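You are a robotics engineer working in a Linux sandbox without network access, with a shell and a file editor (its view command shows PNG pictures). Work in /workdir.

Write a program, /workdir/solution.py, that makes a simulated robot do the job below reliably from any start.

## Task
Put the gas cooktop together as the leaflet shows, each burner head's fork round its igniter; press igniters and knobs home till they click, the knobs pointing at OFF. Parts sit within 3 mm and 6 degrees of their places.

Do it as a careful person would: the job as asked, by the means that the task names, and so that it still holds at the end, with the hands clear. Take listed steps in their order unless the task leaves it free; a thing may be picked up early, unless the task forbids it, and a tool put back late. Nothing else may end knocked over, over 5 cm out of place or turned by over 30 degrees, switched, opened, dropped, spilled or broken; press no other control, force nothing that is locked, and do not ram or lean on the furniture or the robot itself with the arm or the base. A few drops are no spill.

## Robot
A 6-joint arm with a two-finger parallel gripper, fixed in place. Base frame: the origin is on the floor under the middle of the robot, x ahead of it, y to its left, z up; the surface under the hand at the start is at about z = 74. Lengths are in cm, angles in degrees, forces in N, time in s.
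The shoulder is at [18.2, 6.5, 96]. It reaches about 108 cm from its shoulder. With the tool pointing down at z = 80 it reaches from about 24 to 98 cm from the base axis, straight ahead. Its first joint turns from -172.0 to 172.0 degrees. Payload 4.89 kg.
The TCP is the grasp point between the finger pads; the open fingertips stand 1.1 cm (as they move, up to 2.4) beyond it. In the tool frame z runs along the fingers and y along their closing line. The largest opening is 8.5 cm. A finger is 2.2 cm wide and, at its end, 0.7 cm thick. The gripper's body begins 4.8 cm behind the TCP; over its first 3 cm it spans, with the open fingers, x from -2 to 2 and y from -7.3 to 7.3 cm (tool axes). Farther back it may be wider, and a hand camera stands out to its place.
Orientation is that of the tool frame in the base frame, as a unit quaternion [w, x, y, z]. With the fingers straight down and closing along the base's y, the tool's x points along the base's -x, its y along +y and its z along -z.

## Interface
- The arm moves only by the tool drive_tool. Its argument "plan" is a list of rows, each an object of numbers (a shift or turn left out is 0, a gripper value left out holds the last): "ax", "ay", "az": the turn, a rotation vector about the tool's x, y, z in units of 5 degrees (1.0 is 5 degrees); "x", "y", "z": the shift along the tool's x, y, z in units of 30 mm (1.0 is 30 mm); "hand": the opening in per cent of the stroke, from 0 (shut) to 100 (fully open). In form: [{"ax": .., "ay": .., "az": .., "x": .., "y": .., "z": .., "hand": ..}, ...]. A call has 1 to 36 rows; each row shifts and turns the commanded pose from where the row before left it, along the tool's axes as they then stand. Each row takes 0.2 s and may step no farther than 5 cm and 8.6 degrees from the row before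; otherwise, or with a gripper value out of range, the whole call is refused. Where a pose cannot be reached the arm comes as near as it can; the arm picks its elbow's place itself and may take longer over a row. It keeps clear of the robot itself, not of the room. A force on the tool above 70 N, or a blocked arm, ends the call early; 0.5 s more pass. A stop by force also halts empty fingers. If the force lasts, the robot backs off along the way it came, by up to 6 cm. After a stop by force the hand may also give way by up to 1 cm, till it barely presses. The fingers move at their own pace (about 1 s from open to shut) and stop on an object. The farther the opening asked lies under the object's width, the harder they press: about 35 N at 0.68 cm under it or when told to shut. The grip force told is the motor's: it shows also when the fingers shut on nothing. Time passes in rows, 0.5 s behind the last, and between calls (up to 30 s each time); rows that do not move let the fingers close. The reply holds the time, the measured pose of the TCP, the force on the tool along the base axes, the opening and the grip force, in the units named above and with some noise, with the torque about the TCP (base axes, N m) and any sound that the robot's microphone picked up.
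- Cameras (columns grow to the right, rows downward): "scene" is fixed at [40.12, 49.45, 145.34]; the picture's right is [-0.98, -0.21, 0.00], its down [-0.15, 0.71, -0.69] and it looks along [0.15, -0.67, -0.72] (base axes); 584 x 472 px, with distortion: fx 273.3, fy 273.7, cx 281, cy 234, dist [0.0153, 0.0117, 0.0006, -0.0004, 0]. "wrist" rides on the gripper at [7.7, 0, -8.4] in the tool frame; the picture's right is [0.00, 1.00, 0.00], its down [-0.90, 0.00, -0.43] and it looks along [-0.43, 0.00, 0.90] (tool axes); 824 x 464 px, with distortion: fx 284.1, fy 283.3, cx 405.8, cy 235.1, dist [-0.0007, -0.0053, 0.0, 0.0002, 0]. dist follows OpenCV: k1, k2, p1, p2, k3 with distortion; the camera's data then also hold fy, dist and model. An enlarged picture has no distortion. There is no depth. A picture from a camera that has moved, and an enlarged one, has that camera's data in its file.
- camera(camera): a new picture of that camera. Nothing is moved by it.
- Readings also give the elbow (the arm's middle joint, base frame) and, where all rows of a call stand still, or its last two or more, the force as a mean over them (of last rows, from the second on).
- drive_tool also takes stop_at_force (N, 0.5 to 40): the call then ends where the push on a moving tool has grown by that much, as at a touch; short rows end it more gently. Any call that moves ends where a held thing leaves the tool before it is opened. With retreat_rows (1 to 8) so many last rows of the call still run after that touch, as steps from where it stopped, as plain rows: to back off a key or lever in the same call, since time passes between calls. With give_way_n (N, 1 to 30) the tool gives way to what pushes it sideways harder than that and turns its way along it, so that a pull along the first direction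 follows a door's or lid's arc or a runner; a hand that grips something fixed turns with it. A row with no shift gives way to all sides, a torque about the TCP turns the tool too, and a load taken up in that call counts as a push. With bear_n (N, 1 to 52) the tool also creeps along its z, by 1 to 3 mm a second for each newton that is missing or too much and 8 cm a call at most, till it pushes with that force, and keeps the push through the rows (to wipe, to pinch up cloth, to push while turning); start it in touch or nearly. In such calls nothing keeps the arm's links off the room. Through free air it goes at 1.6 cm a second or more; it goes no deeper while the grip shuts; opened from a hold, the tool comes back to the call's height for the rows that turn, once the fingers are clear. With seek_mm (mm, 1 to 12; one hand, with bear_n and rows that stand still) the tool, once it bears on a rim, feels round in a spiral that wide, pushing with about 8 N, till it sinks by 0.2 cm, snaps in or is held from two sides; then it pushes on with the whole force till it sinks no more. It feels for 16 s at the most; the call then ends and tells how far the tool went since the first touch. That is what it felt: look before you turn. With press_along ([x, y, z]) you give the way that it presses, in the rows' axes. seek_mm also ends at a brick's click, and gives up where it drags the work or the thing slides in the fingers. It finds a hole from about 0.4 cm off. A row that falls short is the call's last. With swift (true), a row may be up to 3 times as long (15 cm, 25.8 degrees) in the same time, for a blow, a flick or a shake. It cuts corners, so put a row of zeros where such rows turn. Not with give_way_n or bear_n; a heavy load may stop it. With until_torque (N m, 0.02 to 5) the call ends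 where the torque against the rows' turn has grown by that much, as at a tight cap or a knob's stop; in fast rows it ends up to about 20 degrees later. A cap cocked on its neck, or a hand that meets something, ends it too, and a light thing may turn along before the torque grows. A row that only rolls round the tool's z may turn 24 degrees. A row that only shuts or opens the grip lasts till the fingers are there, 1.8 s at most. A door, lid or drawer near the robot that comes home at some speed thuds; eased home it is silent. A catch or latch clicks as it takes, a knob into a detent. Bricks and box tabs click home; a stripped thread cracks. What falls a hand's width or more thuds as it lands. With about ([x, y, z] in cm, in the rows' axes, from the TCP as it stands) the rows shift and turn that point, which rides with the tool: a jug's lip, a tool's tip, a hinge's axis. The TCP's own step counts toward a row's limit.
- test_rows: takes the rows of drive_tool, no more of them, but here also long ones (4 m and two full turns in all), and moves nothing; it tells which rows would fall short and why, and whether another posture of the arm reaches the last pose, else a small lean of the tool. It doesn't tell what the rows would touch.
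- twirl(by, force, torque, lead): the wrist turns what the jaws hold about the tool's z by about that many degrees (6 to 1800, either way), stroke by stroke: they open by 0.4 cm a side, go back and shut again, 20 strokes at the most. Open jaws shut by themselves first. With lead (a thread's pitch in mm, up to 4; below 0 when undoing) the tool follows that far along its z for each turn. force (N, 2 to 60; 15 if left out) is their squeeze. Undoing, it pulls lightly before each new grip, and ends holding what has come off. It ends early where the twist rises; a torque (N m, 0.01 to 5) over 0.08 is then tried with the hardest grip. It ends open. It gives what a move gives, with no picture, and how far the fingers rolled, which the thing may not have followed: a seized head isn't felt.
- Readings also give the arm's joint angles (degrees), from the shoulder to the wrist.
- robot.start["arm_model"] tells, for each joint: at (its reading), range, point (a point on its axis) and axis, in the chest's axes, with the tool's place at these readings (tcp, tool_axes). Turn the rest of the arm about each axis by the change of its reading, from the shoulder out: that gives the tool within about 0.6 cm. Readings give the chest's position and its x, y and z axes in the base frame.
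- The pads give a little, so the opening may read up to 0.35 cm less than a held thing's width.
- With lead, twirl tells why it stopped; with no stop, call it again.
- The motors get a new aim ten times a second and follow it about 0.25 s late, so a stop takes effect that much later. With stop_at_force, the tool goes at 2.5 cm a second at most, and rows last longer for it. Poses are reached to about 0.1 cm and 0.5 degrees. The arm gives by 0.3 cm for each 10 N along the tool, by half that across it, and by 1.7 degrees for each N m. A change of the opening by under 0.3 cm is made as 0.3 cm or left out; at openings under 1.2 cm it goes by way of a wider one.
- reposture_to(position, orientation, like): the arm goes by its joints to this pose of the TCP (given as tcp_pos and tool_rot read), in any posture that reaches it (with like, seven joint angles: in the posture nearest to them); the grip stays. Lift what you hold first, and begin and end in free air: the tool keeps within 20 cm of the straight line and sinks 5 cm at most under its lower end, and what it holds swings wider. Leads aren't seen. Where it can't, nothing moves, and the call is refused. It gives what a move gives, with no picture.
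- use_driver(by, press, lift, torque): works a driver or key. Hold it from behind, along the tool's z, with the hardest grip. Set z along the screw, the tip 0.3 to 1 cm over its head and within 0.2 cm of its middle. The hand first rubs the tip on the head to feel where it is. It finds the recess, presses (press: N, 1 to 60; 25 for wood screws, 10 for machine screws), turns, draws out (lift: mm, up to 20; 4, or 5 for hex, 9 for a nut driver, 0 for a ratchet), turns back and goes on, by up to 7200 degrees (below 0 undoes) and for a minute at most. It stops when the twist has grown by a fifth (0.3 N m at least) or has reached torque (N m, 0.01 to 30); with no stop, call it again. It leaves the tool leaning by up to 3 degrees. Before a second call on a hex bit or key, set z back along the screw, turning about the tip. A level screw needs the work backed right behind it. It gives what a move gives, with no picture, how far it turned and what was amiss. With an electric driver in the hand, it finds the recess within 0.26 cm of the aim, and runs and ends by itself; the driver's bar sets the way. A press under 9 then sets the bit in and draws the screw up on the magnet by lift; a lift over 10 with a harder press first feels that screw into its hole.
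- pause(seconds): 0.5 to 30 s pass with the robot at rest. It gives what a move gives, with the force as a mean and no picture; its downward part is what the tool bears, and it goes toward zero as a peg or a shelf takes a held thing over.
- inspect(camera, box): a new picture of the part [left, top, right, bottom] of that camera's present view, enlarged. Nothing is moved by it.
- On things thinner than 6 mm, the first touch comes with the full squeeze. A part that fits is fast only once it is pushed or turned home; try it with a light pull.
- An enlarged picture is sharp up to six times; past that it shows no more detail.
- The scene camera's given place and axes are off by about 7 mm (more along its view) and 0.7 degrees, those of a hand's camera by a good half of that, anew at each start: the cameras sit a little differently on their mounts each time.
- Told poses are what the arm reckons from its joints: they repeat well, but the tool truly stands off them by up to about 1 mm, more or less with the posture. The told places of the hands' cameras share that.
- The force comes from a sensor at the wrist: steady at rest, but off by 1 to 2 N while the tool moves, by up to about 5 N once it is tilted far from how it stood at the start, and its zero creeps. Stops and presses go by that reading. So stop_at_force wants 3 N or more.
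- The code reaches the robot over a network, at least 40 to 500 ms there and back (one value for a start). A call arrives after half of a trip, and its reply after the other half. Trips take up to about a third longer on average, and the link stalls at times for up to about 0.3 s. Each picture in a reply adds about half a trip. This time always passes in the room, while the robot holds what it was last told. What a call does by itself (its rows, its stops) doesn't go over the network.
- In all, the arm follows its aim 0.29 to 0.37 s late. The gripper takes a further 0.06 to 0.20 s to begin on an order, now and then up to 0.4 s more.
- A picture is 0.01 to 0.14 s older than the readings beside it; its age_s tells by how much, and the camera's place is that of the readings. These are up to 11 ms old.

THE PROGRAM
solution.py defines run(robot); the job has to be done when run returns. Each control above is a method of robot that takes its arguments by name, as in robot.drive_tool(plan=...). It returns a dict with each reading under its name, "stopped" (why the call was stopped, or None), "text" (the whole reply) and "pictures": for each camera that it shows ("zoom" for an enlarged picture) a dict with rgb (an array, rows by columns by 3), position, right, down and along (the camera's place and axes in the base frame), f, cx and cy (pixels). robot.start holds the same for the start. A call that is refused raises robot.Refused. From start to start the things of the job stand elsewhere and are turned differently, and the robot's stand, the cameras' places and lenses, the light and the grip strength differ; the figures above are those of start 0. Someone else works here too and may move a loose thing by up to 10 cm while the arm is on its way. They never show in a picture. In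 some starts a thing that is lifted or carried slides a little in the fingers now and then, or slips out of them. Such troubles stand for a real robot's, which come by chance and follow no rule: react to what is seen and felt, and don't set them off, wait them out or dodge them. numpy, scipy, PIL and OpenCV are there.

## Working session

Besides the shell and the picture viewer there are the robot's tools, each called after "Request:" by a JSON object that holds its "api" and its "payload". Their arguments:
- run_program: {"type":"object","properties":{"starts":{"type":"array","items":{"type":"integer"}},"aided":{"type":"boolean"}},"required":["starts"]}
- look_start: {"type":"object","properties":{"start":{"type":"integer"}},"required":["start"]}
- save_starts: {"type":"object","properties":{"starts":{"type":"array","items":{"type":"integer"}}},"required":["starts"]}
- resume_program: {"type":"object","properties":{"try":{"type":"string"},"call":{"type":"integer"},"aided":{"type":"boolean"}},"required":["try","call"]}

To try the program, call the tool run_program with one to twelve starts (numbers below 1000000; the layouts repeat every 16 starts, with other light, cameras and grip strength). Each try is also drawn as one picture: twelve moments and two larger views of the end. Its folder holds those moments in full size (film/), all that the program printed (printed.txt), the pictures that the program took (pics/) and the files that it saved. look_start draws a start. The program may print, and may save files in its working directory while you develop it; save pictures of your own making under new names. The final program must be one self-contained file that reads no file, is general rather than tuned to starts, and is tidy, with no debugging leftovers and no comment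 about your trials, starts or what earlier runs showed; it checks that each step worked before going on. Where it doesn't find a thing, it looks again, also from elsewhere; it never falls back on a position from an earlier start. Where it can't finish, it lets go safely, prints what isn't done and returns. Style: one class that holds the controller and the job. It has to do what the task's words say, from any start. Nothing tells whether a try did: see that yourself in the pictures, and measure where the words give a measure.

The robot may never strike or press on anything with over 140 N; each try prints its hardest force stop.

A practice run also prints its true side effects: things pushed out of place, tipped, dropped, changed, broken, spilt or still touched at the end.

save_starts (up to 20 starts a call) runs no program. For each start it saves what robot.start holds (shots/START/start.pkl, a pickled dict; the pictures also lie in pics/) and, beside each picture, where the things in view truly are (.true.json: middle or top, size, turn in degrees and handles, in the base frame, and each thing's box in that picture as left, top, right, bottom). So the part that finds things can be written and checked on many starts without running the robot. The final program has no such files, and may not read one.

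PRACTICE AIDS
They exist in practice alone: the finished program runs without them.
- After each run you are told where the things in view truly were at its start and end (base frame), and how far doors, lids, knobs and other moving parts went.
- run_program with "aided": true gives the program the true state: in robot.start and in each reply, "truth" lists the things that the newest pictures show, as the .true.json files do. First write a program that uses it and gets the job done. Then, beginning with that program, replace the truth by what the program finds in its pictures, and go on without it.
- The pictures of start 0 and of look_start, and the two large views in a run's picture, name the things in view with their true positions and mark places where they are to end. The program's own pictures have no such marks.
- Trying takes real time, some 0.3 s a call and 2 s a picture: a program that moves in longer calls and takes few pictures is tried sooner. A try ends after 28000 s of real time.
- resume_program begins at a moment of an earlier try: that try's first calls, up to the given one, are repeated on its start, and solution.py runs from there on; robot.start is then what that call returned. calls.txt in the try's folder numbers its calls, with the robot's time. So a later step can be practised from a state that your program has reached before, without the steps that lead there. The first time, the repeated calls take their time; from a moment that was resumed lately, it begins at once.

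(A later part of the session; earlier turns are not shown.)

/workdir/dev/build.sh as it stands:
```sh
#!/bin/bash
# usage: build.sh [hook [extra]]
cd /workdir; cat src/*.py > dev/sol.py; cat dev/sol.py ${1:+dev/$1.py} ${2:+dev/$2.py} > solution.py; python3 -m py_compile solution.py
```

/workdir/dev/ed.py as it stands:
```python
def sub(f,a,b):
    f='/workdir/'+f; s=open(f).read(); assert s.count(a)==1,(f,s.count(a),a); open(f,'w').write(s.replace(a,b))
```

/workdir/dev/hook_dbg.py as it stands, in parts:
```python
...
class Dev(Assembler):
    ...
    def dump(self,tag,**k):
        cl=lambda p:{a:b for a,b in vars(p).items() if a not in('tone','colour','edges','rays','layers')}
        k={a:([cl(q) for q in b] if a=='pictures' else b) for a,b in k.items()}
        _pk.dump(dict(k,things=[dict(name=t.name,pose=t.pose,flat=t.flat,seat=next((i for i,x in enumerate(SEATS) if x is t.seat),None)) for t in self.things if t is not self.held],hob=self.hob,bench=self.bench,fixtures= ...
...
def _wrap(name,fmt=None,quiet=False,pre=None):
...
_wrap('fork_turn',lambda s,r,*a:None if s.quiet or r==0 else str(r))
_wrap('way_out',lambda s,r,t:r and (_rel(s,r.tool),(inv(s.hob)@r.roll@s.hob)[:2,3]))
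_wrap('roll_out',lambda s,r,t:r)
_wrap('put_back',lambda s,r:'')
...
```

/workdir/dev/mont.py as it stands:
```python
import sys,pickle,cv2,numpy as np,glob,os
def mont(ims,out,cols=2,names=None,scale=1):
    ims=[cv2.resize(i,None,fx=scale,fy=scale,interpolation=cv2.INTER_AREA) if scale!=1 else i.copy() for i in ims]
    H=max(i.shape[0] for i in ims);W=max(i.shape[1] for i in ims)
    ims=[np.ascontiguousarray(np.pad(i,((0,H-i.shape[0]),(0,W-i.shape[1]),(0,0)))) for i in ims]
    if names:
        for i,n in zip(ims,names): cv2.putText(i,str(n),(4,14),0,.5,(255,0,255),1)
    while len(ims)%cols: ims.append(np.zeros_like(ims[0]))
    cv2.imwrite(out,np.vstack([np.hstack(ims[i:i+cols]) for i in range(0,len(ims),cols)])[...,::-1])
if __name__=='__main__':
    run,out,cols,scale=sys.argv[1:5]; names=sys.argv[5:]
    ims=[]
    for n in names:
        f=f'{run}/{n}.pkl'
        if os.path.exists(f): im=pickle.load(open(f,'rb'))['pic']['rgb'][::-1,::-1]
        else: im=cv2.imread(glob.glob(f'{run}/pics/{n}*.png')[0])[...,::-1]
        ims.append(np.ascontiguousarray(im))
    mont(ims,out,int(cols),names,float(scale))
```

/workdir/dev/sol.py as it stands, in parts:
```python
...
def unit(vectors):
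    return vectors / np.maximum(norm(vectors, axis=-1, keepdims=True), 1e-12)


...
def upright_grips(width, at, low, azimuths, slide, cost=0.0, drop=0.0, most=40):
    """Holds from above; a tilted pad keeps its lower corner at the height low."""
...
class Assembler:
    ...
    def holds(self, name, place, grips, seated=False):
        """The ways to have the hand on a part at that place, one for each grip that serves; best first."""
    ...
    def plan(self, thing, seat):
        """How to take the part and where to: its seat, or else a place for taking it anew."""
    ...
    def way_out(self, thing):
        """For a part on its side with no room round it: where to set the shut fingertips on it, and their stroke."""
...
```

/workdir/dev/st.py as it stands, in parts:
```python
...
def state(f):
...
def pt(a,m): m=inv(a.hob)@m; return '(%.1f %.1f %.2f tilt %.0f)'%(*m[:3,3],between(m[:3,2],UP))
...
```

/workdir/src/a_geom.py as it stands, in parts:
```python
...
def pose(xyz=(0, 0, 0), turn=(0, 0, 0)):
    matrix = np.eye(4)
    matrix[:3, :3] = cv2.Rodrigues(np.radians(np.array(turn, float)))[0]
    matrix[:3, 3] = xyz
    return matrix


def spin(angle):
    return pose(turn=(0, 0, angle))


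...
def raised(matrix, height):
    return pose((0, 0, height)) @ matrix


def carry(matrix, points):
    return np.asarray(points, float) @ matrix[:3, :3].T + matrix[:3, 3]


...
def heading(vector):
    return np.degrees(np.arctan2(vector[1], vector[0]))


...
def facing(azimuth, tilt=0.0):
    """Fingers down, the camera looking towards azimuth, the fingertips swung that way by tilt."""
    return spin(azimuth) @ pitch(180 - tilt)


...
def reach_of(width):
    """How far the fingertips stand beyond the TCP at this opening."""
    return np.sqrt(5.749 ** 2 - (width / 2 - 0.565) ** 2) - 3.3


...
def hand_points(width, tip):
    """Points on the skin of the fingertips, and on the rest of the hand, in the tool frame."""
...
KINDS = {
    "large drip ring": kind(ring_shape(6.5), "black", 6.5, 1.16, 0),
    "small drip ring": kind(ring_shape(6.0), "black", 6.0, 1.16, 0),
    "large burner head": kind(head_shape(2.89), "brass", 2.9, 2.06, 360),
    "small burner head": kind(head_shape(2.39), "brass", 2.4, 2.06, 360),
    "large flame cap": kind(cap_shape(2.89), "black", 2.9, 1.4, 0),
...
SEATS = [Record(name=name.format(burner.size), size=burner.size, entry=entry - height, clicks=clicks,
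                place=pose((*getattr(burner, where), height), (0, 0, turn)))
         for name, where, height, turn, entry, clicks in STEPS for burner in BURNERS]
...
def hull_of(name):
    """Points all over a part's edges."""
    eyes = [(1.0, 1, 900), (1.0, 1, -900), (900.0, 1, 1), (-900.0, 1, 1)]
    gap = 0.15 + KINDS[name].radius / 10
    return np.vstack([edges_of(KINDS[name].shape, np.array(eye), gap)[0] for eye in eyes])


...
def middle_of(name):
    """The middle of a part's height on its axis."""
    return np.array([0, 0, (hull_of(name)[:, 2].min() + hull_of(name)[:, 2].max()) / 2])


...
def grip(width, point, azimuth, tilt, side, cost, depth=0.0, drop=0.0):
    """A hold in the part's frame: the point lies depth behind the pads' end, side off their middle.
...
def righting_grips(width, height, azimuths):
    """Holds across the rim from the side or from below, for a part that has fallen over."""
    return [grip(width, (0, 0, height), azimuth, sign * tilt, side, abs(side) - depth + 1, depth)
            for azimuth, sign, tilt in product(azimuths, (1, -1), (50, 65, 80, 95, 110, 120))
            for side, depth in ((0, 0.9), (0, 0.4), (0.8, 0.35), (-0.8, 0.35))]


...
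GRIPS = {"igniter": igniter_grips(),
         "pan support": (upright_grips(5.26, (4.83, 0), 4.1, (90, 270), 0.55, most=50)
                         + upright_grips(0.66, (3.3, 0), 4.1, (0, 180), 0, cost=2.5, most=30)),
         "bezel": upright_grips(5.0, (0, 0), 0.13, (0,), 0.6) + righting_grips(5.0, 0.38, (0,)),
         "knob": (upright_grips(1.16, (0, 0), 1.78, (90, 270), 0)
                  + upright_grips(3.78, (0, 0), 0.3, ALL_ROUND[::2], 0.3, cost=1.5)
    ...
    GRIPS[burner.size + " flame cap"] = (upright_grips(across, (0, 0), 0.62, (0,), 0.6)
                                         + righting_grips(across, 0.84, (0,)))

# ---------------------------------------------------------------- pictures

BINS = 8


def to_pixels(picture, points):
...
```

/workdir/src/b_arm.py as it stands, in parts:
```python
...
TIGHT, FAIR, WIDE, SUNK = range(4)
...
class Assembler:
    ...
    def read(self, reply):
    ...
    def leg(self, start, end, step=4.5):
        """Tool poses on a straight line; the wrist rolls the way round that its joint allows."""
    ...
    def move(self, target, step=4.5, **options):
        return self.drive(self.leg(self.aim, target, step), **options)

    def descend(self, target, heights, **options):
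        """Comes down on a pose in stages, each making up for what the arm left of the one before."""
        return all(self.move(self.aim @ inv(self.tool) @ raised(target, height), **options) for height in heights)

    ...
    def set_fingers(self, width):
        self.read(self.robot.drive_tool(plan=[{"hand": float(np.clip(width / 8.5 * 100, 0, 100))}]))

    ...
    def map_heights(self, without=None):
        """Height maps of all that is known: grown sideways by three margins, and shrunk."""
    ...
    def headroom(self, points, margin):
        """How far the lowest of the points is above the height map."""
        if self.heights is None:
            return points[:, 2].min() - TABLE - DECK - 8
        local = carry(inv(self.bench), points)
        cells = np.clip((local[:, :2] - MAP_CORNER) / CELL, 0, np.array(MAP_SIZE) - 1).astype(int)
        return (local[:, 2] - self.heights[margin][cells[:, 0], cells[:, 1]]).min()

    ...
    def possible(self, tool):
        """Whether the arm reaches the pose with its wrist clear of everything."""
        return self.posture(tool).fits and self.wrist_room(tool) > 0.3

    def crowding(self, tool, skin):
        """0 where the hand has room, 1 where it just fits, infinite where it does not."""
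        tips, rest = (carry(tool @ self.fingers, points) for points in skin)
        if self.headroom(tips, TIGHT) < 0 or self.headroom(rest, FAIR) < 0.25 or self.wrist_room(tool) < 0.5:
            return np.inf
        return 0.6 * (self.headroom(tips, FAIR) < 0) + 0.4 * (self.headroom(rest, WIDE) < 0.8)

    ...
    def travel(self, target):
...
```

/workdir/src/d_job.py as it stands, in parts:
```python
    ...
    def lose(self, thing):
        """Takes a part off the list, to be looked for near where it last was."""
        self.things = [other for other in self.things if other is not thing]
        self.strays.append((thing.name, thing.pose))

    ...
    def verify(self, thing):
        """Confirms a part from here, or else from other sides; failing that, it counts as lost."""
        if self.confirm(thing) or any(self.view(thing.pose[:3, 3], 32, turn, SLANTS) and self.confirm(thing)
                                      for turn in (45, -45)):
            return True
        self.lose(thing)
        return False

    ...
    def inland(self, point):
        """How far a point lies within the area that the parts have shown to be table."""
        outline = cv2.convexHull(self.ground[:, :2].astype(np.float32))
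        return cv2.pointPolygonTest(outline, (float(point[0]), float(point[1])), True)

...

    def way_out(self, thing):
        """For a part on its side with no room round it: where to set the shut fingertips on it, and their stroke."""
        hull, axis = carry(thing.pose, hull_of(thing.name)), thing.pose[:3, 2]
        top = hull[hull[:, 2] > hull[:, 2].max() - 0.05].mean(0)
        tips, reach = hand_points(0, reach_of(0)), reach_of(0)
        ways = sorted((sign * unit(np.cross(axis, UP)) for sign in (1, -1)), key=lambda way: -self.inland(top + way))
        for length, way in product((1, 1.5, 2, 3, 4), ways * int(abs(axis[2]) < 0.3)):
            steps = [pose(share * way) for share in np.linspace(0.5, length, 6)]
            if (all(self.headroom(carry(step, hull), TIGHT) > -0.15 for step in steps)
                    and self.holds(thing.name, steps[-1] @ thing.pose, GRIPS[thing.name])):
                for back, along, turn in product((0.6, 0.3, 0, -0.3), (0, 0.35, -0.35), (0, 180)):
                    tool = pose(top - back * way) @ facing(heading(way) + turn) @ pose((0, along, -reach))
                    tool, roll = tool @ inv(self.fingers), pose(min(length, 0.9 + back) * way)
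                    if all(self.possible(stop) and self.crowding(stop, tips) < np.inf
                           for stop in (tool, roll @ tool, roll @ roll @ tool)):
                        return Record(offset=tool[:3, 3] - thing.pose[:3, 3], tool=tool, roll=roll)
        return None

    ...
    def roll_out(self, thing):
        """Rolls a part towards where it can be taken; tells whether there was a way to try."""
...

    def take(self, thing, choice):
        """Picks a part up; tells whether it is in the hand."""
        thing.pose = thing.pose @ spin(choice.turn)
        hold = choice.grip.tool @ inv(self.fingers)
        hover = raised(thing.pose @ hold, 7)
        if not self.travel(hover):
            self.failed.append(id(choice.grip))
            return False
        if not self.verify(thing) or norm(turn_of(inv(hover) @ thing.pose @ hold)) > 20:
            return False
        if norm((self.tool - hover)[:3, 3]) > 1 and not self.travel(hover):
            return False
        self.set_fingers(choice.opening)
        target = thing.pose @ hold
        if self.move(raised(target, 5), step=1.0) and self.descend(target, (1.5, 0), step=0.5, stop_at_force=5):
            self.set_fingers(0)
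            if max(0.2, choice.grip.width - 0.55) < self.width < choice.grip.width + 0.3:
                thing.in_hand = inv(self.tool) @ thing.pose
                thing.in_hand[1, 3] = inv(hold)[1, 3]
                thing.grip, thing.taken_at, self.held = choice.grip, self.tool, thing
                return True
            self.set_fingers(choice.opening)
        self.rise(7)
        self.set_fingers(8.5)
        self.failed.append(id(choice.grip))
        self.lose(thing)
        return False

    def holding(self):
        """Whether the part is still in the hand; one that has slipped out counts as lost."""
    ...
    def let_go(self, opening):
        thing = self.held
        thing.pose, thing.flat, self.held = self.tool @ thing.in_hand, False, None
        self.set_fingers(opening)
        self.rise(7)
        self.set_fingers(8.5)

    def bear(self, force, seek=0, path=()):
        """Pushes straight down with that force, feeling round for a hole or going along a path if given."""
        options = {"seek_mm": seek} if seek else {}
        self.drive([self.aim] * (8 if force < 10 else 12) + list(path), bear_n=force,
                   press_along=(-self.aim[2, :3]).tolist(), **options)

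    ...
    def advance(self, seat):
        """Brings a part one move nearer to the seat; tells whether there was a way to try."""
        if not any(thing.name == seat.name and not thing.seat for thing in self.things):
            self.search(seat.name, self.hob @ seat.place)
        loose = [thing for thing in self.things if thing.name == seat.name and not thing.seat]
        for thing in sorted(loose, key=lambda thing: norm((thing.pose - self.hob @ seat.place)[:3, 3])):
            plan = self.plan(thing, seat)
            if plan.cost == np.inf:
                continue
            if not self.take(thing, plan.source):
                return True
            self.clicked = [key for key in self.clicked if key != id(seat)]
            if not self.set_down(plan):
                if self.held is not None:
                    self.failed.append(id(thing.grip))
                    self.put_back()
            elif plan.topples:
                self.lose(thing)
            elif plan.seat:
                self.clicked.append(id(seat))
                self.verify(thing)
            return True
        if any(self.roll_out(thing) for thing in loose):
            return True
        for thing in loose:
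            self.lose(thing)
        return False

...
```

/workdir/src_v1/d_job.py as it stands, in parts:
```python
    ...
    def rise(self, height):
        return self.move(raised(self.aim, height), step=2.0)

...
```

```bash
cd /workdir/dev && cat > mc.py <<'E'
# planner Monte Carlo: recorded layouts, shifted / turned as a whole, parts turned anew
from st import *
rng=np.random.default_rng(int(sys.argv[1]))
fs=[sorted(glob.glob(r+'/plan*.pkl'))[0] for r in sorted(glob.glob('/workdir/runs/03[12]_start*')+glob.glob('/workdir/runs/02[59]_start*'))]
t00=time.time()
while time.time()-t00<500:
    f=fs[rng.integers(len(fs))]
    a,d,_=state(f)
    if len(a.things)<14: continue
    c=a.hob[:3,3].copy(); sh=rng.uniform(-7,7,2); tu=rng.uniform(-12,12)
    M=pose((c[0]+sh[0],c[1]+sh[1],0),(0,0,tu))@pose((-c[0],-c[1],0))
    a.hob=M@a.hob; a.bench=M@a.bench; a.fixtures=[(s,M@p) for s,p in a.fixtures]
    for t in a.things:
        t.pose=M@t.pose
        if t.name!='holder':
            p=t.pose[:3,3]; t.pose=pose(p,(0,0,rng.uniform(0,360)))@pose(-p)@t.pose
    a.ground=np.array([a.hob[:3,3]]+[t.pose[:3,3] for t in a.things])
    out=[]; 
    for seat in SEATS:
        for n in range(4):
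            loose=sorted([t for t in a.things if t.name==seat.name and not t.seat],key=lambda t:norm((t.pose-a.hob@seat.place)[:3,3]))
            for t in loose:
                r=a.plan(t,seat)
                if r.cost<np.inf: break
            if r.cost==np.inf:
                out.append('FAIL %s r=%.0f %s'%(seat.name,norm((t.pose[:3,3]-a.arm.base)[:2]),pt(a,t.pose))); t.pose=a.hob@seat.place; t.seat=seat; break
            t.pose=r.goal@spin(r.target.turn); t.seat=r.seat
            if r.seat: break
            out.append('stage '+seat.name)
    print(f.split('/')[3],'hob r %.0f'%norm((a.hob[:3,3]-a.arm.base)[:2]),'maxr %.0f'%max(norm((g-a.arm.base)[:2]) for g in a.ground),out,flush=True)
E
(OMP_NUM_THREADS=1 python3 mc.py 1 > /tmp/mc1.txt 2>&1 & OMP_NUM_THREADS=1 python3 mc.py 2 > /tmp/mc2.txt 2>&1; wait); cat /tmp/mc1.txt /tmp/mc2.txt | wc -l; grep -h -E "FAIL|Error" /tmp/mc1.txt /tmp/mc2.txt | cut -c1-220; cat /tmp/mc1.txt /tmp/mc2.txt | awk '{print $6}' | sort -n | tail -15 | tr '\n' ' '
```

```text
151
032_start47 hob r 69 maxr 103 ['FAIL igniter r=52 (-3.3 -24.5 -4.40 tilt 90)']
031_start36 hob r 86 maxr 112 ['stage igniter', 'stage igniter', 'stage large burner head', 'FAIL pan support r=112 (42.2 -7.3 -4.98 tilt 0)']
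025_start11 hob r 71 maxr 99 ['stage igniter', 'FAIL igniter r=52 (2.4 -18.6 -4.42 tilt 90)']
031_start39 hob r 67 maxr 96 ['stage igniter', 'FAIL igniter r=47 (1.0 -20.1 -4.41 tilt 90)']
032_start46 hob r 76 maxr 110 ['stage igniter', 'FAIL pan support r=110 (-40.9 11.3 -4.98 tilt 0)']
031_start39 hob r 63 maxr 99 ['stage igniter', 'FAIL igniter r=46 (1.0 -20.1 -4.41 tilt 90)']
031_start36 hob r 82 maxr 113 ['stage igniter', 'stage igniter', 'FAIL pan support r=113 (42.2 -7.3 -4.98 tilt 0)']
032_start39 hob r 71 maxr 106 ['stage igniter', 'FAIL igniter r=54 (1.0 -20.0 -4.41 tilt 90)']
029_start6 hob r 69 maxr 109 ['stage igniter', 'FAIL pan support r=109 (-47.8 6.2 -4.96 tilt 0)']
032_start41 hob r 74 maxr 112 ['FAIL pan support r=112 (-39.1 19.5 -4.98 tilt 0)']
032_start52 hob r 87 maxr 112 ['stage igniter', 'FAIL pan support r=112 (42.2 -7.1 -4.97 tilt 0)', 'stage knob']
025_start12 hob r 75 maxr 103 ['FAIL igniter r=63 (-1.4 -20.6 -4.42 tilt 90)']
032_start47 hob r 68 maxr 98 ['FAIL igniter r=48 (-3.3 -24.5 -4.40 tilt 90)']
025_start12 hob r 75 maxr 94 ['FAIL igniter r=57 (-1.4 -20.6 -4.42 tilt 90)']
032_start47 hob r 76 maxr 110 ['FAIL igniter r=68 (-6.7 -15.4 -4.41 tilt 90)', 'FAIL pan support r=110 (-46.6 4.4 -4.98 tilt 0)']
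031_start34 hob r 74 maxr 100 ['stage igniter', 'FAIL igniter r=53 (4.7 -21.2 -4.42 tilt 90)']
031_start36 hob r 88 maxr 113 ['FAIL large burner head r=103 (24.1 -6.7 -4.99 tilt 0)', 'FAIL pan support r=113 (42.2 -7.3 -4.98 tilt 0)']
031_start39 hob r 66 maxr 96 ['stage igniter', 'FAIL igniter r=47 (1.0 -20.1 -4.41 tilt 90)']
032_start46 hob r 78 maxr 109 ['stage igniter', 'stage large burner head', 'FAIL pan support r=109 (-40.9 11.3 -4.98 tilt 0)', 'stage knob']
025_start13 hob r 67 maxr 111 ['stage igniter', 'FAIL pan support r=111 (-46.4 16.5 -4.98 tilt 0)']
031_start33 hob r 81 maxr 112 ['FAIL pan support r=112 (-43.7 13.6 -4.96 tilt 0)', 'stage knob']
031_start37 hob r 73 maxr 110 ['FAIL pan support r=110 (-40.6 16.6 -4.93 tilt 0)']
025_start11 hob r 78 maxr 109 ['stage igniter', 'stage igniter', 'FAIL pan support r=109 (-39.6 13.7 -4.99 tilt 0)']
032_start41 hob r 79 maxr 112 ['FAIL pan support r=112 (-39.1 19.5 -4.98 tilt 0)']
029_start8 hob r 74 maxr 108 ['stage igniter', 'FAIL pan support r=108 (-38.2 12.6 -4.99 tilt 0)']
029_start8 hob r 74 maxr 106 ['FAIL igniter r=52 (10.8 -19.5 -4.41 tilt 90)']
032_start41 hob r 77 maxr 110 ['stage igniter', 'FAIL pan support r=110 (-39.1 19.5 -4.98 tilt 0)']
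031_start39 hob r 73 maxr 108 ['stage igniter', 'FAIL igniter r=56 (1.0 -20.1 -4.41 tilt 90)']
032_start39 hob r 69 maxr 102 ['FAIL igniter r=51 (1.0 -20.0 -4.41 tilt 90)']
031_start39 hob r 64 maxr 95 ['stage igniter', 'FAIL igniter r=45 (1.0 -20.1 -4.41 tilt 90)']
029_start11 hob r 76 maxr 110 ['stage igniter', 'FAIL pan support r=110 (-39.6 13.7 -5.00 tilt 0)']
025_start12 hob r 75 maxr 98 ['FAIL igniter r=59 (-1.4 -20.6 -4.42 tilt 90)']
032_start41 hob r 80 maxr 115 ['stage igniter', 'FAIL pan support r=115 (-39.1 19.5 -4.98 tilt 0)', 'stage knob']
025_start13 hob r 69 maxr 110 ['stage igniter', 'FAIL pan support r=110 (-46.4 16.5 -4.98 tilt 0)']
032_start46 hob r 78 maxr 113 ['stage large burner head', 'FAIL pan support r=113 (-40.9 11.3 -4.98 tilt 0)']
031_start39 hob r 72 maxr 110 ['stage igniter', 'FAIL igniter r=57 (1.0 -20.1 -4.41 tilt 90)', 'FAIL pan support r=110 (-42.7 10.8 -4.99 tilt 0)']
110 110 110 110 110 111 112 112 112 112 112 113 113 113 115 
```

```bash
cd /workdir/dev && grep -h "plan pan support" ../runs/0[23]*/log.txt | sed 's/.*cost/cost/' | awk '{print $3,$5}' | sort | uniq -c; cat > mc2.py <<'E'
from st import *
fs={}
for r in sorted(glob.glob('/workdir/runs/03[1-4]_start*')+glob.glob('/workdir/runs/02[59]_start*')): fs[int(r.split('start')[1])%16]=sorted(glob.glob(r+'/plan*.pkl'))[0]
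for k,f in sorted(fs.items()):
    a,d,_=state(f)
    print(k,[(t.name[:3],*(inv(a.bench)@t.pose)[:2,3].round(1).tolist(),round(heading((inv(a.bench)@t.pose)[:3,2 if t.name=='igniter' else 0]))) for t in a.things if t.name in('igniter','holder')],'sup r',[round(norm((t.pose[:3,3]-a.arm.base)[:2])) for t in a.things if t.name=='pan support'])
E
python3 mc2.py
```

```text
      2 w0.7 0->0
      1 w0.7 20->20
      1 w0.7 30->30
      1 w0.7 40->40
      1 w0.7 41->40
     31 w5.3 0->0
      5 w5.3 10->10
      1 w5.3 20->20
      1 w5.3 21->0
      1 w5.3 30->0
     10 w5.3 30->30
      7 w5.3 40->40
      3 w5.3 50->50
0 [('hol', -2.7, -24.6, 179), ('ign', -0.5, -19.0, 109), ('ign', -4.3, -17.1, -108)] sup r [90, 62]
1 [('hol', -3.3, -20.4, 177), ('ign', -13.3, -20.2, -139), ('ign', 2.9, -16.2, -50)] sup r [105, 77]
2 [('hol', -0.3, -17.2, 179), ('ign', 11.1, -18.5, 96), ('ign', 4.5, -20.9, -146)] sup r [104, 88]
3 [('hol', -2.5, -24.3, 179), ('ign', -4.2, -18.5, 117), ('ign', 3.7, -19.9, -73)] sup r [96, 79]
4 [('hol', -6.1, -21.4, 173), ('ign', -0.2, -18.3, 44), ('ign', -23.7, -9.9, 176)] sup r [107, 90]
5 [('ign', 0.2, -23.2, 155), ('hol', -0.5, -17.7, 180), ('ign', -5.5, -21.5, -84)] sup r [101, 77]
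6 [('ign', 3.5, -21.5, -22), ('hol', -1.2, -16.9, -178), ('ign', -9.0, -19.2, -1)] sup r [103, 70]
7 [('hol', 0.3, -17.2, 180), ('ign', 10.1, -16.6, -124), ('ign', 1.3, -19.8, -38)] sup r [102, 65]
8 [('ign', -4.9, -21.0, -143), ('ign', 10.2, -19.1, 60), ('hol', 3.7, -16.9, -178)] sup r [104, 72]
9 [('hol', 0.4, -17.6, 180), ('ign', 3.3, -22.5, 165), ('ign', 15.0, -16.4, 142)] sup r [107, 85]
10 [('hol', 1.1, -19.4, -179), ('ign', -8.3, -22.7, 82), ('ign', 15.2, -21.8, 70)] sup r [104, 75]
11 [('hol', -1.8, -21.9, 175), ('ign', 10.2, -17.9, -53), ('ign', 2.7, -18.2, -63)] sup r [101, 84]
12 [('ign', -1.8, -20.5, -157), ('hol', -0.5, -17.3, 180), ('ign', -8.0, -22.5, -43)] sup r [97, 74]
13 [('hol', -0.2, -17.8, 180), ('ign', 17.9, -15.1, -29), ('ign', 13.4, -19.4, -120)] sup r [105, 70]
14 [('hol', -4.1, -17.7, 172), ('ign', -10.3, -21.6, -44), ('ign', -13.8, -17.0, 29)] sup r [104, 91]
15 [('hol', -0.3, -20.5, 179), ('ign', -6.5, -14.8, -138), ('ign', -3.3, -23.8, 165)] sup r [102, 78]
```

```bash
cd /workdir/dev && cat > mc3.py <<'E'
# igniters at random round the holder: plan, or else way_out
from st import *
rng=np.random.default_rng(int(sys.argv[1]))
fs=[sorted(glob.glob(r+'/plan*.pkl'))[2] for r in sorted(glob.glob('/workdir/runs/03[12]_start*')+glob.glob('/workdir/runs/02[59]_start*'))]
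t00=time.time(); n=0
while time.time()-t00<float(sys.argv[2]):
    f=fs[rng.integers(len(fs))]
    a,d,_=state(f)
    hol=[t for t in a.things if t.name=='holder']; ig=[t for t in a.things if t.name=='igniter' and not t.seat]
    if not hol or len(ig)<2: continue
    t=ig[0]; a.map_heights(t)
    for _ in range(100):
        p=hol[0].pose@pose((rng.uniform(-8,8),rng.uniform(-6,6),0),(0,0,rng.uniform(0,360)))@KINDS['igniter'].rest
        hull=carry(p,hull_of('igniter'))
        if a.headroom(hull,TIGHT)>-0.1: break
    t.pose=p; t0=time.time()
    r=a.plan(t,SEATS[2+rng.integers(2)]); res='seat' if r.cost<np.inf and r.seat else 'stage' if r.cost<np.inf else None
    if res is None:
        a.map_heights(t); src=a.holds('igniter',t.pose,GRIPS['igniter'])
        res=('roll' if a.way_out(t) else 'FAIL')+' sources=%d'%len(src)
        if 'FAIL' in res or src: pickle.dump((f,p),open('/tmp/ig_%s_%d.pkl'%(sys.argv[1],n),'wb'))
    m=inv(hol[0].pose)@p; n+=1
    print(res,n-1,f.split('/')[3],'mid',carry(m,middle_of('igniter'))[:2].round(1),'dir %.0f'%heading(m[:3,2]),'holder y %.1f'%(inv(a.bench)@hol[0].pose)[1,3],'bench',carry(inv(a.bench)@p,middle_of('igniter'))[:2].round(1),'%.1fs'%(time.time()-t0),flush=True)
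E
(OMP_NUM_THREADS=1 python3 mc3.py 1 300 > /tmp/mc1.txt 2>&1 & OMP_NUM_THREADS=1 python3 mc3.py 2 300 > /tmp/mc2.txt 2>&1; wait); cat /tmp/mc1.txt /tmp/mc2.txt | awk '{print $1, ($2 ~ /sources=0/)}' | sort | uniq -c; grep -h -E "FAIL|Error|sources=[1-9]" /tmp/mc1.txt /tmp/mc2.txt | cut -c1-200 | head -50
```

```text
     59 FAIL 1
     26 roll 1
    194 seat 0
    136 stage 0
FAIL sources=0 0 031_start34 mid [ 6.3 -4. ] dir 162 holder y -17.2 bench [ -6.5 -13.2] 0.5s
FAIL sources=0 3 032_start46 mid [ 5.6 -2.6] dir -17 holder y -17.7 bench [ -9.2 -14.3] 0.4s
FAIL sources=0 10 031_start39 mid [ 3.6 -3.3] dir 115 holder y -17.2 bench [ -3.3 -13.9] 0.4s
FAIL sources=0 17 025_start13 mid [ 8.  -4.1] dir -88 holder y -17.8 bench [ -8.2 -13.7] 0.6s
FAIL sources=0 20 025_start13 mid [-0.9 -4.2] dir -132 holder y -17.8 bench [  0.6 -13.6] 0.5s
FAIL sources=0 24 032_start46 mid [-1.7 -2.9] dir 146 holder y -17.7 bench [ -2.  -15.1] 0.5s
FAIL sources=0 34 025_start10 mid [-4.6 -3.1] dir -145 holder y -19.4 bench [  5.6 -16.2] 0.6s
FAIL sources=0 37 025_start10 mid [-5.2 -4.9] dir -12 holder y -19.4 bench [  6.2 -14.5] 0.6s
FAIL sources=0 42 032_start46 mid [-7.8 -4.2] dir -130 holder y -17.7 bench [  4.2 -14.7] 0.8s
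FAIL sources=0 46 025_start13 mid [ 3.6 -4.4] dir -21 holder y -17.8 bench [ -3.8 -13.4] 0.5s
FAIL sources=0 53 031_start39 mid [-4.6 -3.2] dir -29 holder y -17.2 bench [  4.9 -14.1] 0.4s
FAIL sources=0 54 025_start10 mid [ 5.1 -4.2] dir -143 holder y -19.4 bench [ -4.1 -15.2] 0.6s
FAIL sources=0 70 029_start8 mid [-6.8 -1.7] dir 160 holder y -16.9 bench [ 10.5 -15. ] 0.5s
FAIL sources=0 75 031_start39 mid [ 0.9 -3.9] dir -24 holder y -17.2 bench [ -0.6 -13.3] 0.5s
FAIL sources=0 80 025_start13 mid [ 6.7 -4.1] dir -121 holder y -17.8 bench [ -6.9 -13.7] 0.5s
FAIL sources=0 85 032_start46 mid [ 6.2 -2.8] dir 36 holder y -17.7 bench [ -9.8 -14.1] 0.4s
FAIL sources=0 88 032_start46 mid [ 7.7 -2.6] dir -89 holder y -17.7 bench [-11.3 -14.1] 0.6s
FAIL sources=0 93 031_start37 mid [3.7 3.2] dir 131 holder y -17.7 bench [ -4.2 -20.9] 0.4s
FAIL sources=0 97 032_start52 mid [ 3.4 -5.8] dir -130 holder y -21.4 bench [ -8.8 -15.2] 0.8s
FAIL sources=0 103 031_start37 mid [ 5.6 -4.1] dir 170 holder y -17.7 bench [ -6.1 -13.6] 0.5s
FAIL sources=0 112 031_start39 mid [ 3.6 -3.5] dir 62 holder y -17.2 bench [ -3.3 -13.6] 0.4s
FAIL sources=0 115 032_start47 mid [-1.8 -6.5] dir -115 holder y -20.5 bench [  1.6 -14. ] 0.7s
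FAIL sources=0 122 032_start39 mid [ 3.8 -2.9] dir 34 holder y -17.2 bench [ -3.5 -14.3] 0.5s
FAIL sources=0 124 032_start46 mid [ 7.3 -0.3] dir 91 holder y -17.7 bench [-11.3 -16.4] 0.4s
FAIL sources=0 138 025_start13 mid [ 5.3 -2.7] dir -10 holder y -17.8 bench [ -5.5 -15.1] 0.6s
FAIL sources=0 140 031_start34 mid [ 7.9 -3.8] dir -35 holder y -17.2 bench [ -8.1 -13.3] 0.7s
FAIL sources=0 162 032_start46 mid [-1.7 -4.6] dir -156 holder y -17.7 bench [ -1.7 -13.4] 0.5s
FAIL sources=0 164 032_start41 mid [-2.  -4.1] dir -167 holder y -17.6 bench [  2.4 -13.5] 0.5s
FAIL sources=0 166 025_start10 mid [ 3.2 -4.1] dir -147 holder y -19.4 bench [ -2.2 -15.3] 0.6s
FAIL sources=0 173 025_start13 mid [ 0.5 -4.6] dir 21 holder y -17.8 bench [ -0.7 -13.2] 0.5s
FAIL sources=0 174 025_start10 mid [-5.2 -3.3] dir -58 holder y -19.4 bench [  6.3 -16. ] 0.6s
FAIL sources=0 186 031_start37 mid [-6.2 -3.5] dir 146 holder y -17.7 bench [  5.7 -14.2] 0.5s
FAIL sources=0 187 025_start12 mid [ 4.5 -3.4] dir -11 holder y -17.3 bench [ -5.  -13.9] 0.4s
FAIL sources=0 194 031_start39 mid [-5.  -2.9] dir -176 holder y -17.2 bench [  5.3 -14.3] 0.5s
FAIL sources=0 200 031_start37 mid [ 6.8 -3.8] dir -131 holder y -17.7 bench [ -7.3 -13.9] 0.6s
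FAIL sources=0 202 031_start34 mid [-7.2 -3.2] dir -163 holder y -17.2 bench [  7.  -14.1] 0.7s
FAIL sources=0 209 032_start41 mid [-2.1 -3.3] dir -175 holder y -17.6 bench [  2.5 -14.3] 0.5s
FAIL sources=0 211 032_start39 mid [ 3.6 -3.2] dir -48 holder y -17.2 bench [ -3.3 -14. ] 0.5s
FAIL sources=0 14 029_start8 mid [-0.  -3.1] dir -142 holder y -16.9 bench [  3.6 -13.8] 0.4s
FAIL sources=0 17 025_start12 mid [ 8.2 -4. ] dir 6 holder y -17.3 bench [ -8.7 -13.3] 0.7s
FAIL sources=0 29 031_start39 mid [-6.6 -3.4] dir -64 holder y -17.2 bench [  6.9 -13.8] 0.5s
FAIL sources=0 36 025_start13 mid [-3.1 -3.4] dir -160 holder y -17.8 bench [  2.8 -14.4] 0.5s
FAIL sources=0 45 025_start12 mid [-8.8 -3.7] dir -175 holder y -17.3 bench [  8.3 -13.6] 0.6s
FAIL sources=0 47 032_start41 mid [ 7.6 -0.2] dir -109 holder y -17.6 bench [ -7.2 -17.4] 0.5s
FAIL sources=0 53 032_start47 mid [ 1.5 -6.2] dir -149 holder y -20.5 bench [ -1.6 -14.2] 0.7s
FAIL sources=0 63 031_start33 mid [-6.8 -1.2] dir -47 holder y -20.4 bench [  3.6 -19.5] 0.4s
FAIL sources=0 67 025_start10 mid [-5.4 -5.6] dir 158 holder y -19.4 bench [  6.4 -13.7] 0.6s
FAIL sources=0 68 025_start13 mid [-3.1 -4. ] dir 161 holder y -17.8 bench [  2.8 -13.9] 0.5s
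FAIL sources=0 81 031_start37 mid [ 0.9 -2.5] dir -175 holder y -17.7 bench [ -1.4 -15.2] 0.5s
FAIL sources=0 86 031_start37 mid [-5.6 -3.5] dir -53 holder y -17.7 bench [  5.1 -14.2] 0.4s
```

```bash
cd /workdir/dev && cat > mc4.py <<'E'
from st import *
import sol
f=sorted(glob.glob('/workdir/runs/032_start41/plan*.pkl'))[8]
a,d,_=state(f)
t=max([t for t in a.things if t.name=='pan support'],key=lambda t:norm(t.pose[:2,3]-a.arm.base[:2]))
p0=t.pose.copy(); out=unit((p0[:3,3]-a.arm.base)*(1,1,0)); a.map_heights(t)
sets={'now':GRIPS['pan support'],
 'w5.3 60':upright_grips(5.26,(4.83,0),4.1,(90,270),0.55,most=60),
 'w.7 50':upright_grips(0.66,(3.3,0),4.1,(0,180),0,most=50),
 'w.7 60':upright_grips(0.66,(3.3,0),4.1,(0,180),0,most=60)}
for n,g in sets.items():
    row=[]
    for yaw in range(0,90,10):
        best=0
        for r in range(102,122):
            p=pose((*(a.arm.base+r*out)[:2],p0[2,3]),(0,0,heading(out)+yaw))
            if a.holds(t.name,p,g): best=r
        row.append(best)
    print(n,row)
E
python3 mc4.py; grep -h -A8 "plan pan support.*w0.7" ../runs/0[23]*/log.txt | grep -E "plan|take|fit#.*support|lower" | cut -c1-150
```

```text
now [108, 108, 109, 108, 108, 107, 108, 108, 106]
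w5.3 60 [108, 108, 109, 108, 108, 107, 108, 108, 106]
w.7 50 [112, 112, 111, 109, 107, 106, 108, 110, 111]
w.7 60 [112, 112, 111, 109, 107, 106, 108, 110, 111]
#228 plan pan support at (-40.9 11.2 -4.98 tilt 0) cost 3.5 w0.7 tilt 40->40 open 2.5 seat 
   fit#230 pan support d=(0.00 -0.04 0.03|0.0 0.0 0.0) o0.99 i0.82 s1.00 
#235 take (True, 'w', 0.68) 
   fit#238 pan support d=(0.16 0.04 0.14|0.2 -1.7 -0.4) o0.48 i0.25 s0.86 
   fit#239 pan support d=(1.06 -0.04 -0.75|-0.1 -11.4 0.1) o0.94 i0.57 s0.91 
   fit#239 pan support d=(-0.00 -0.00 -0.00|0.0 -0.0 -0.0) o0.95 i0.56 s0.91 
#240 lower (False, '(1.12 0.05 1.32|-0.0 -9.2 0.1)', 'Fz', -1.2) 
#269 plan pan support at (-41.0 10.7 2.33 tilt 1) cost 3.8 w0.7 tilt 41->40 open 2.5 seat 
   fit#271 pan support d=(0.00 -0.07 -0.00|0.4 -0.1 -1.1) o0.05 i0.05 s0.98 
   fit#273 pan support d=(0.00 -0.04 0.01|-0.2 -0.4 -0.2) o0.06 i0.07 s1.00 
   fit#275 pan support d=(0.02 0.02 0.01|0.1 0.0 0.3) o0.04 i0.03 s1.00 
#275 take (False, 'w', 8.53) 
#278 plan pan support at (-36.4 9.3 -4.99 tilt 0) cost 2.1 w0.7 tilt 20->20 open 2.5 seat 
   fit#280 pan support d=(0.01 -0.03 0.06|0.0 0.0 -0.0) o1.00 i0.85 s1.00 
#285 take (True, 'w', 0.68) 
   fit#288 pan support d=(0.05 -0.01 -0.01|-0.1 -0.2 0.2) o0.97 i0.83 s0.72 
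#291 lower (True, '(-0.03 -0.05 0.03|-0.0 0.2 0.2)', 'Fz', -2.4) 
   fit#295 pan support d=(0.06 -0.03 0.03|-0.0 -0.1 0.1) o0.98 i0.85 s0.97 
#295 plan pan support at (43.4 17.7 -4.98 tilt 0) cost 0.5 w0.7 tilt 0->0 open 2.5 seat 
   fit#297 pan support d=(-0.02 -0.01 0.04|0.0 0.0 -0.0) o1.00 i0.81 s1.00 
#302 take (True, 'w', 0.68) 
   fit#305 pan support d=(0.21 0.02 -0.24|0.5 -3.5 -0.1) o0.99 i0.82 s0.58 
#308 lower (True, '(-0.01 0.01 0.05|0.1 0.1 -0.3)', 'Fz', -3.2) 
   fit#312 pan support d=(0.06 0.05 0.05|-0.0 -0.2 -0.3) o0.97 i0.82 s0.98 
#202 plan pan support at (-39.2 19.4 -4.96 tilt 0) cost 3.2 w0.7 tilt 30->30 open 2.5 seat 
   fit#204 pan support d=(0.02 -0.01 0.04|0.0 0.0 0.0) o1.00 i0.78 s1.00 
#209 take (True, 'w', 0.67) 
   fit#212 pan support d=(-0.01 0.00 -0.05|-0.1 -0.1 -0.0) o0.94 i0.80 s0.85 
#215 lower (True, '(0.01 0.05 -0.02|0.3 0.3 0.1)', 'Fz', -1.3) 
   fit#219 pan support d=(0.05 0.09 0.03|-0.1 -0.1 0.2) o0.98 i0.83 s0.99 
#219 plan pan support at (39.8 17.9 -4.97 tilt 0) cost 0.5 w0.7 tilt 0->0 open 2.5 seat 
   fit#221 pan support d=(-0.06 0.02 0.03|0.0 0.0 -0.0) o0.98 i0.75 s1.00 
#226 take (True, 'w', 0.67) 
   fit#229 pan support d=(-0.04 0.00 0.00|-0.1 0.1 -0.3) o0.86 i0.69 s0.86 
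#232 lower (True, '(0.05 0.01 0.02|0.1 -0.2 0.1)', 'Fz', -4.2) 
   fit#236 pan support d=(0.06 -0.11 0.08|0.0 0.1 0.0) o0.90 i0.73 s1.00 
```

```bash
cd /workdir && cp -r src /tmp/src_before_tow && python3 - <<'E'
import sys; sys.path.insert(0,'dev')
from ed import sub
sub('src/a_geom.py','''                                         + righting_grips(across, 0.84, (0,)))
''','''                                         + righting_grips(across, 0.84, (0,)))

# Holds at a part's near edge, too far from its middle to lift it by, for drawing it over the table.
TOWING_GRIPS = {"pan support": [grip(0.68, point, azimuth, tilt, 0, tilt / 15) for tilt in (30, 40, 50)
                                for point, azimuth in (((6.3, 0, 4.7), 180), ((4, 7.1, 2.0), 180),
                                                       ((-4, 7.1, 2.0), 0))]}
''')
s=open('src/d_job.py').read()
a=s.index('    def way_out(self'); b=s.index('    def take(self')
s=s[:a]+'''    def slides(self, thing, shift):
        """Whether nothing is in the way of a part that is shifted over the top it lies on."""
        middle = middle_of(thing.name)
        core = carry(thing.pose, middle + (hull_of(thing.name) - middle) * (1 - 0.2 / KINDS[thing.name].radius))
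        return all(self.headroom(core + share * shift, TIGHT) > -0.15 for share in np.linspace(0.1, 1, 10))

    def way_out(self, thing):
        """For a part on its side with no room round it: where to set the shut fingertips on it, and their stroke."""
        hull, axis = carry(thing.pose, hull_of(thing.name)), thing.pose[:3, 2]
        top = hull[hull[:, 2] > hull[:, 2].max() - 0.05].mean(0)
        tips, reach = hand_points(0, reach_of(0)), reach_of(0)
        ways = sorted((spin(heading(axis) + turn)[:3, 0] for turn in (90, -90, 0, 180) if abs(axis[2]) < 0.3),
                      key=lambda way: -self.inland(top + way))
        for length, way in product((1, 1.5, 2, 3, 4, 6, 8, 11), ways):
            if not (self.slides(thing, length * way)
                    and self.holds(thing.name, pose(length * way) @ thing.pose, GRIPS[thing.name])):
                continue
            rolls = abs(way @ axis) < 0.5
            for back, aside, turn in product((0.6, 0.3, 0, -0.3) if rolls else (0, 0.35, -0.35), (0, 0.35, -0.35),
                                             (0, 180) if rolls else range(0, 360, 30)):
                spot = pose(top) @ spin(heading(way)) @ pose((-back, aside, reach))
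                tool = spot @ facing(turn) @ inv(self.fingers)
                shift = way * (min(length, 0.9 + back) if rolls else length)
                stroke = shift * (2 if rolls else 1)
                if all(self.possible(stop) and self.crowding(stop, tips) < np.inf
                       for stop in (pose(share * stroke) @ tool for share in np.linspace(0, 1, 5))):
                    return Record(offset=tool[:3, 3] - thing.pose[:3, 3], tool=tool, shift=shift, stroke=stroke)
        return None

    # ------------------------------------------------------------ taking and setting down

    def work_free(self, thing):
        """Rolls or slides a part towards where it can be taken; tells whether there was a way to try."""
        self.map_heights(thing)
        way = self.way_out(thing)
        if way is None or not self.travel(raised(way.tool, 7)):
            return False
        if self.verify(thing) and self.travel(raised(way.tool, 7)):
            way.tool[:3, 3] = thing.pose[:3, 3] + way.offset
            self.set_fingers(0)
            if self.descend(way.tool, (3, 0.5), step=0.5, stop_at_force=5):
                self.descend(way.tool, (-0.6,), step=0.1, stop_at_force=3)
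                step = max(0.15, norm(way.stroke) / 27)
                self.bear(3, path=self.leg(self.aim, pose(way.stroke) @ self.aim, step))
                self.move(raised(self.aim, 0.6), step=0.1)
            self.rise(7)
            self.set_fingers(8.5)
            thing.pose = pose(way.shift) @ thing.pose
            self.lose(thing)
        return True

    def tow(self, thing):
        """Draws a part that lies too far off to be lifted nearer; tells whether there was a way to try."""
        self.map_heights(thing)
        choices = self.holds(thing.name, thing.pose, TOWING_GRIPS.get(thing.name, []))
        home = heading(self.arm.base - thing.pose[:3, 3])
        for length, swerve in product((6, 3), (0, 20, -20, 40, -40, 60, -60)):
            shift = length * spin(home + swerve)[:3, 0]
            if choices and self.slides(thing, shift):
                if self.take(thing, choices[0]):
                    self.move(pose(shift) @ self.aim, step=0.4, stop_at_force=15)
                    if self.holding():
                        self.let_go(choices[0].opening)
                        self.lose(thing)
                return True
        return False

'''+s[b:]
open('src/d_job.py','w').write(s)
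sub('src/d_job.py','if any(self.roll_out(thing) for thing in loose):','if any(self.tow(thing) or self.work_free(thing) for thing in loose):')
sub('dev/hook_dbg.py',"(inv(s.hob)@r.roll@s.hob)[:2,3]))\n_wrap('roll_out',lambda s,r,t:r)","r.stroke@s.hob[:3,:3]))\n_wrap('work_free',lambda s,r,t:r); _wrap('tow',lambda s,r,t:r)")
sub('dev/mc4.py',"sets={'now':GRIPS['pan support'],","sets={'now':GRIPS['pan support'],'tow':TOWING_GRIPS['pan support']}\n_={")
E
dev/build.sh hook_dbg; cd dev; python3 mc4.py; (OMP_NUM_THREADS=1 python3 mc3.py 1 300 > /tmp/mc1.txt 2>&1 & OMP_NUM_THREADS=1 python3 mc3.py 2 300 > /tmp/mc2.txt 2>&1; wait); cat /tmp/mc1.txt /tmp/mc2.txt | awk '{print $1, ($2 ~ /sources=0/)}' | sort | uniq -c; grep -h -E "FAIL|Error|sources=[1-9]" /tmp/mc1.txt /tmp/mc2.txt | cut -c1-200 | head -40
```

```text
now [108, 108, 109, 108, 108, 107, 108, 108, 106]
tow [115, 113, 113, 112, 111, 111, 113, 113, 114]
     39 FAIL 1
     32 roll 1
    164 seat 0
    112 stage 0
FAIL sources=0 0 031_start34 mid [ 6.3 -4. ] dir 162 holder y -17.2 bench [ -6.5 -13.2] 1.1s
FAIL sources=0 3 032_start46 mid [ 5.6 -2.6] dir -17 holder y -17.7 bench [ -9.2 -14.3] 0.6s
FAIL sources=0 10 031_start39 mid [ 3.6 -3.3] dir 115 holder y -17.2 bench [ -3.3 -13.9] 0.4s
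FAIL sources=0 17 025_start13 mid [ 8.  -4.1] dir -88 holder y -17.8 bench [ -8.2 -13.7] 1.6s
FAIL sources=0 20 025_start13 mid [-0.9 -4.2] dir -132 holder y -17.8 bench [  0.6 -13.6] 0.6s
FAIL sources=0 24 032_start46 mid [-1.7 -2.9] dir 146 holder y -17.7 bench [ -2.  -15.1] 0.6s
FAIL sources=0 34 025_start10 mid [-4.6 -3.1] dir -145 holder y -19.4 bench [  5.6 -16.2] 0.8s
FAIL sources=0 37 025_start10 mid [-5.2 -4.9] dir -12 holder y -19.4 bench [  6.2 -14.5] 1.4s
FAIL sources=0 46 025_start13 mid [ 3.6 -4.4] dir -21 holder y -17.8 bench [ -3.8 -13.4] 0.8s
FAIL sources=0 53 031_start39 mid [-4.6 -3.2] dir -29 holder y -17.2 bench [  4.9 -14.1] 1.1s
FAIL sources=0 75 031_start39 mid [ 0.9 -3.9] dir -24 holder y -17.2 bench [ -0.6 -13.3] 0.8s
FAIL sources=0 80 025_start13 mid [ 6.7 -4.1] dir -121 holder y -17.8 bench [ -6.9 -13.7] 1.4s
FAIL sources=0 85 032_start46 mid [ 6.2 -2.8] dir 36 holder y -17.7 bench [ -9.8 -14.1] 0.8s
FAIL sources=0 88 032_start46 mid [ 7.7 -2.6] dir -89 holder y -17.7 bench [-11.3 -14.1] 0.8s
FAIL sources=0 103 031_start37 mid [ 5.6 -4.1] dir 170 holder y -17.7 bench [ -6.1 -13.6] 1.3s
FAIL sources=0 112 031_start39 mid [ 3.6 -3.5] dir 62 holder y -17.2 bench [ -3.3 -13.6] 0.6s
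FAIL sources=0 122 032_start39 mid [ 3.8 -2.9] dir 34 holder y -17.2 bench [ -3.5 -14.3] 0.9s
FAIL sources=0 138 025_start13 mid [ 5.3 -2.7] dir -10 holder y -17.8 bench [ -5.5 -15.1] 1.5s
FAIL sources=0 140 031_start34 mid [ 7.9 -3.8] dir -35 holder y -17.2 bench [ -8.1 -13.3] 1.3s
FAIL sources=0 162 032_start46 mid [-1.7 -4.6] dir -156 holder y -17.7 bench [ -1.7 -13.4] 1.1s
FAIL sources=0 164 032_start41 mid [-2.  -4.1] dir -167 holder y -17.6 bench [  2.4 -13.5] 1.1s
FAIL sources=0 166 025_start10 mid [ 3.2 -4.1] dir -147 holder y -19.4 bench [ -2.2 -15.3] 1.7s
FAIL sources=0 173 025_start13 mid [ 0.5 -4.6] dir 21 holder y -17.8 bench [ -0.7 -13.2] 1.3s
FAIL sources=0 174 025_start10 mid [-5.2 -3.3] dir -58 holder y -19.4 bench [  6.3 -16. ] 1.0s
FAIL sources=0 14 029_start8 mid [-0.  -3.1] dir -142 holder y -16.9 bench [  3.6 -13.8] 0.5s
FAIL sources=0 17 025_start12 mid [ 8.2 -4. ] dir 6 holder y -17.3 bench [ -8.7 -13.3] 1.2s
FAIL sources=0 29 031_start39 mid [-6.6 -3.4] dir -64 holder y -17.2 bench [  6.9 -13.8] 1.1s
FAIL sources=0 36 025_start13 mid [-3.1 -3.4] dir -160 holder y -17.8 bench [  2.8 -14.4] 0.9s
FAIL sources=0 45 025_start12 mid [-8.8 -3.7] dir -175 holder y -17.3 bench [  8.3 -13.6] 1.6s
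FAIL sources=0 67 025_start10 mid [-5.4 -5.6] dir 158 holder y -19.4 bench [  6.4 -13.7] 1.3s
FAIL sources=0 68 025_start13 mid [-3.1 -4. ] dir 161 holder y -17.8 bench [  2.8 -13.9] 1.4s
FAIL sources=0 81 031_start37 mid [ 0.9 -2.5] dir -175 holder y -17.7 bench [ -1.4 -15.2] 1.0s
FAIL sources=0 86 031_start37 mid [-5.6 -3.5] dir -53 holder y -17.7 bench [  5.1 -14.2] 1.3s
FAIL sources=0 90 025_start13 mid [ 0.9 -4. ] dir 65 holder y -17.8 bench [ -1.1 -13.8] 0.8s
FAIL sources=0 103 032_start41 mid [-6.4 -0.2] dir -100 holder y -17.6 bench [  6.8 -17.4] 1.5s
FAIL sources=0 105 032_start39 mid [-0.4 -2.8] dir -8 holder y -17.2 bench [  0.6 -14.4] 1.2s
FAIL sources=0 122 025_start13 mid [ 5.9 -4.4] dir 15 holder y -17.8 bench [ -6.1 -13.4] 1.5s
FAIL sources=0 142 031_start33 mid [-2.2 -6.7] dir -131 holder y -20.4 bench [ -0.8 -13.9] 1.4s
FAIL sources=0 158 031_start37 mid [-7.8 -3.4] dir -173 holder y -17.7 bench [  7.3 -14.3] 1.8s
```

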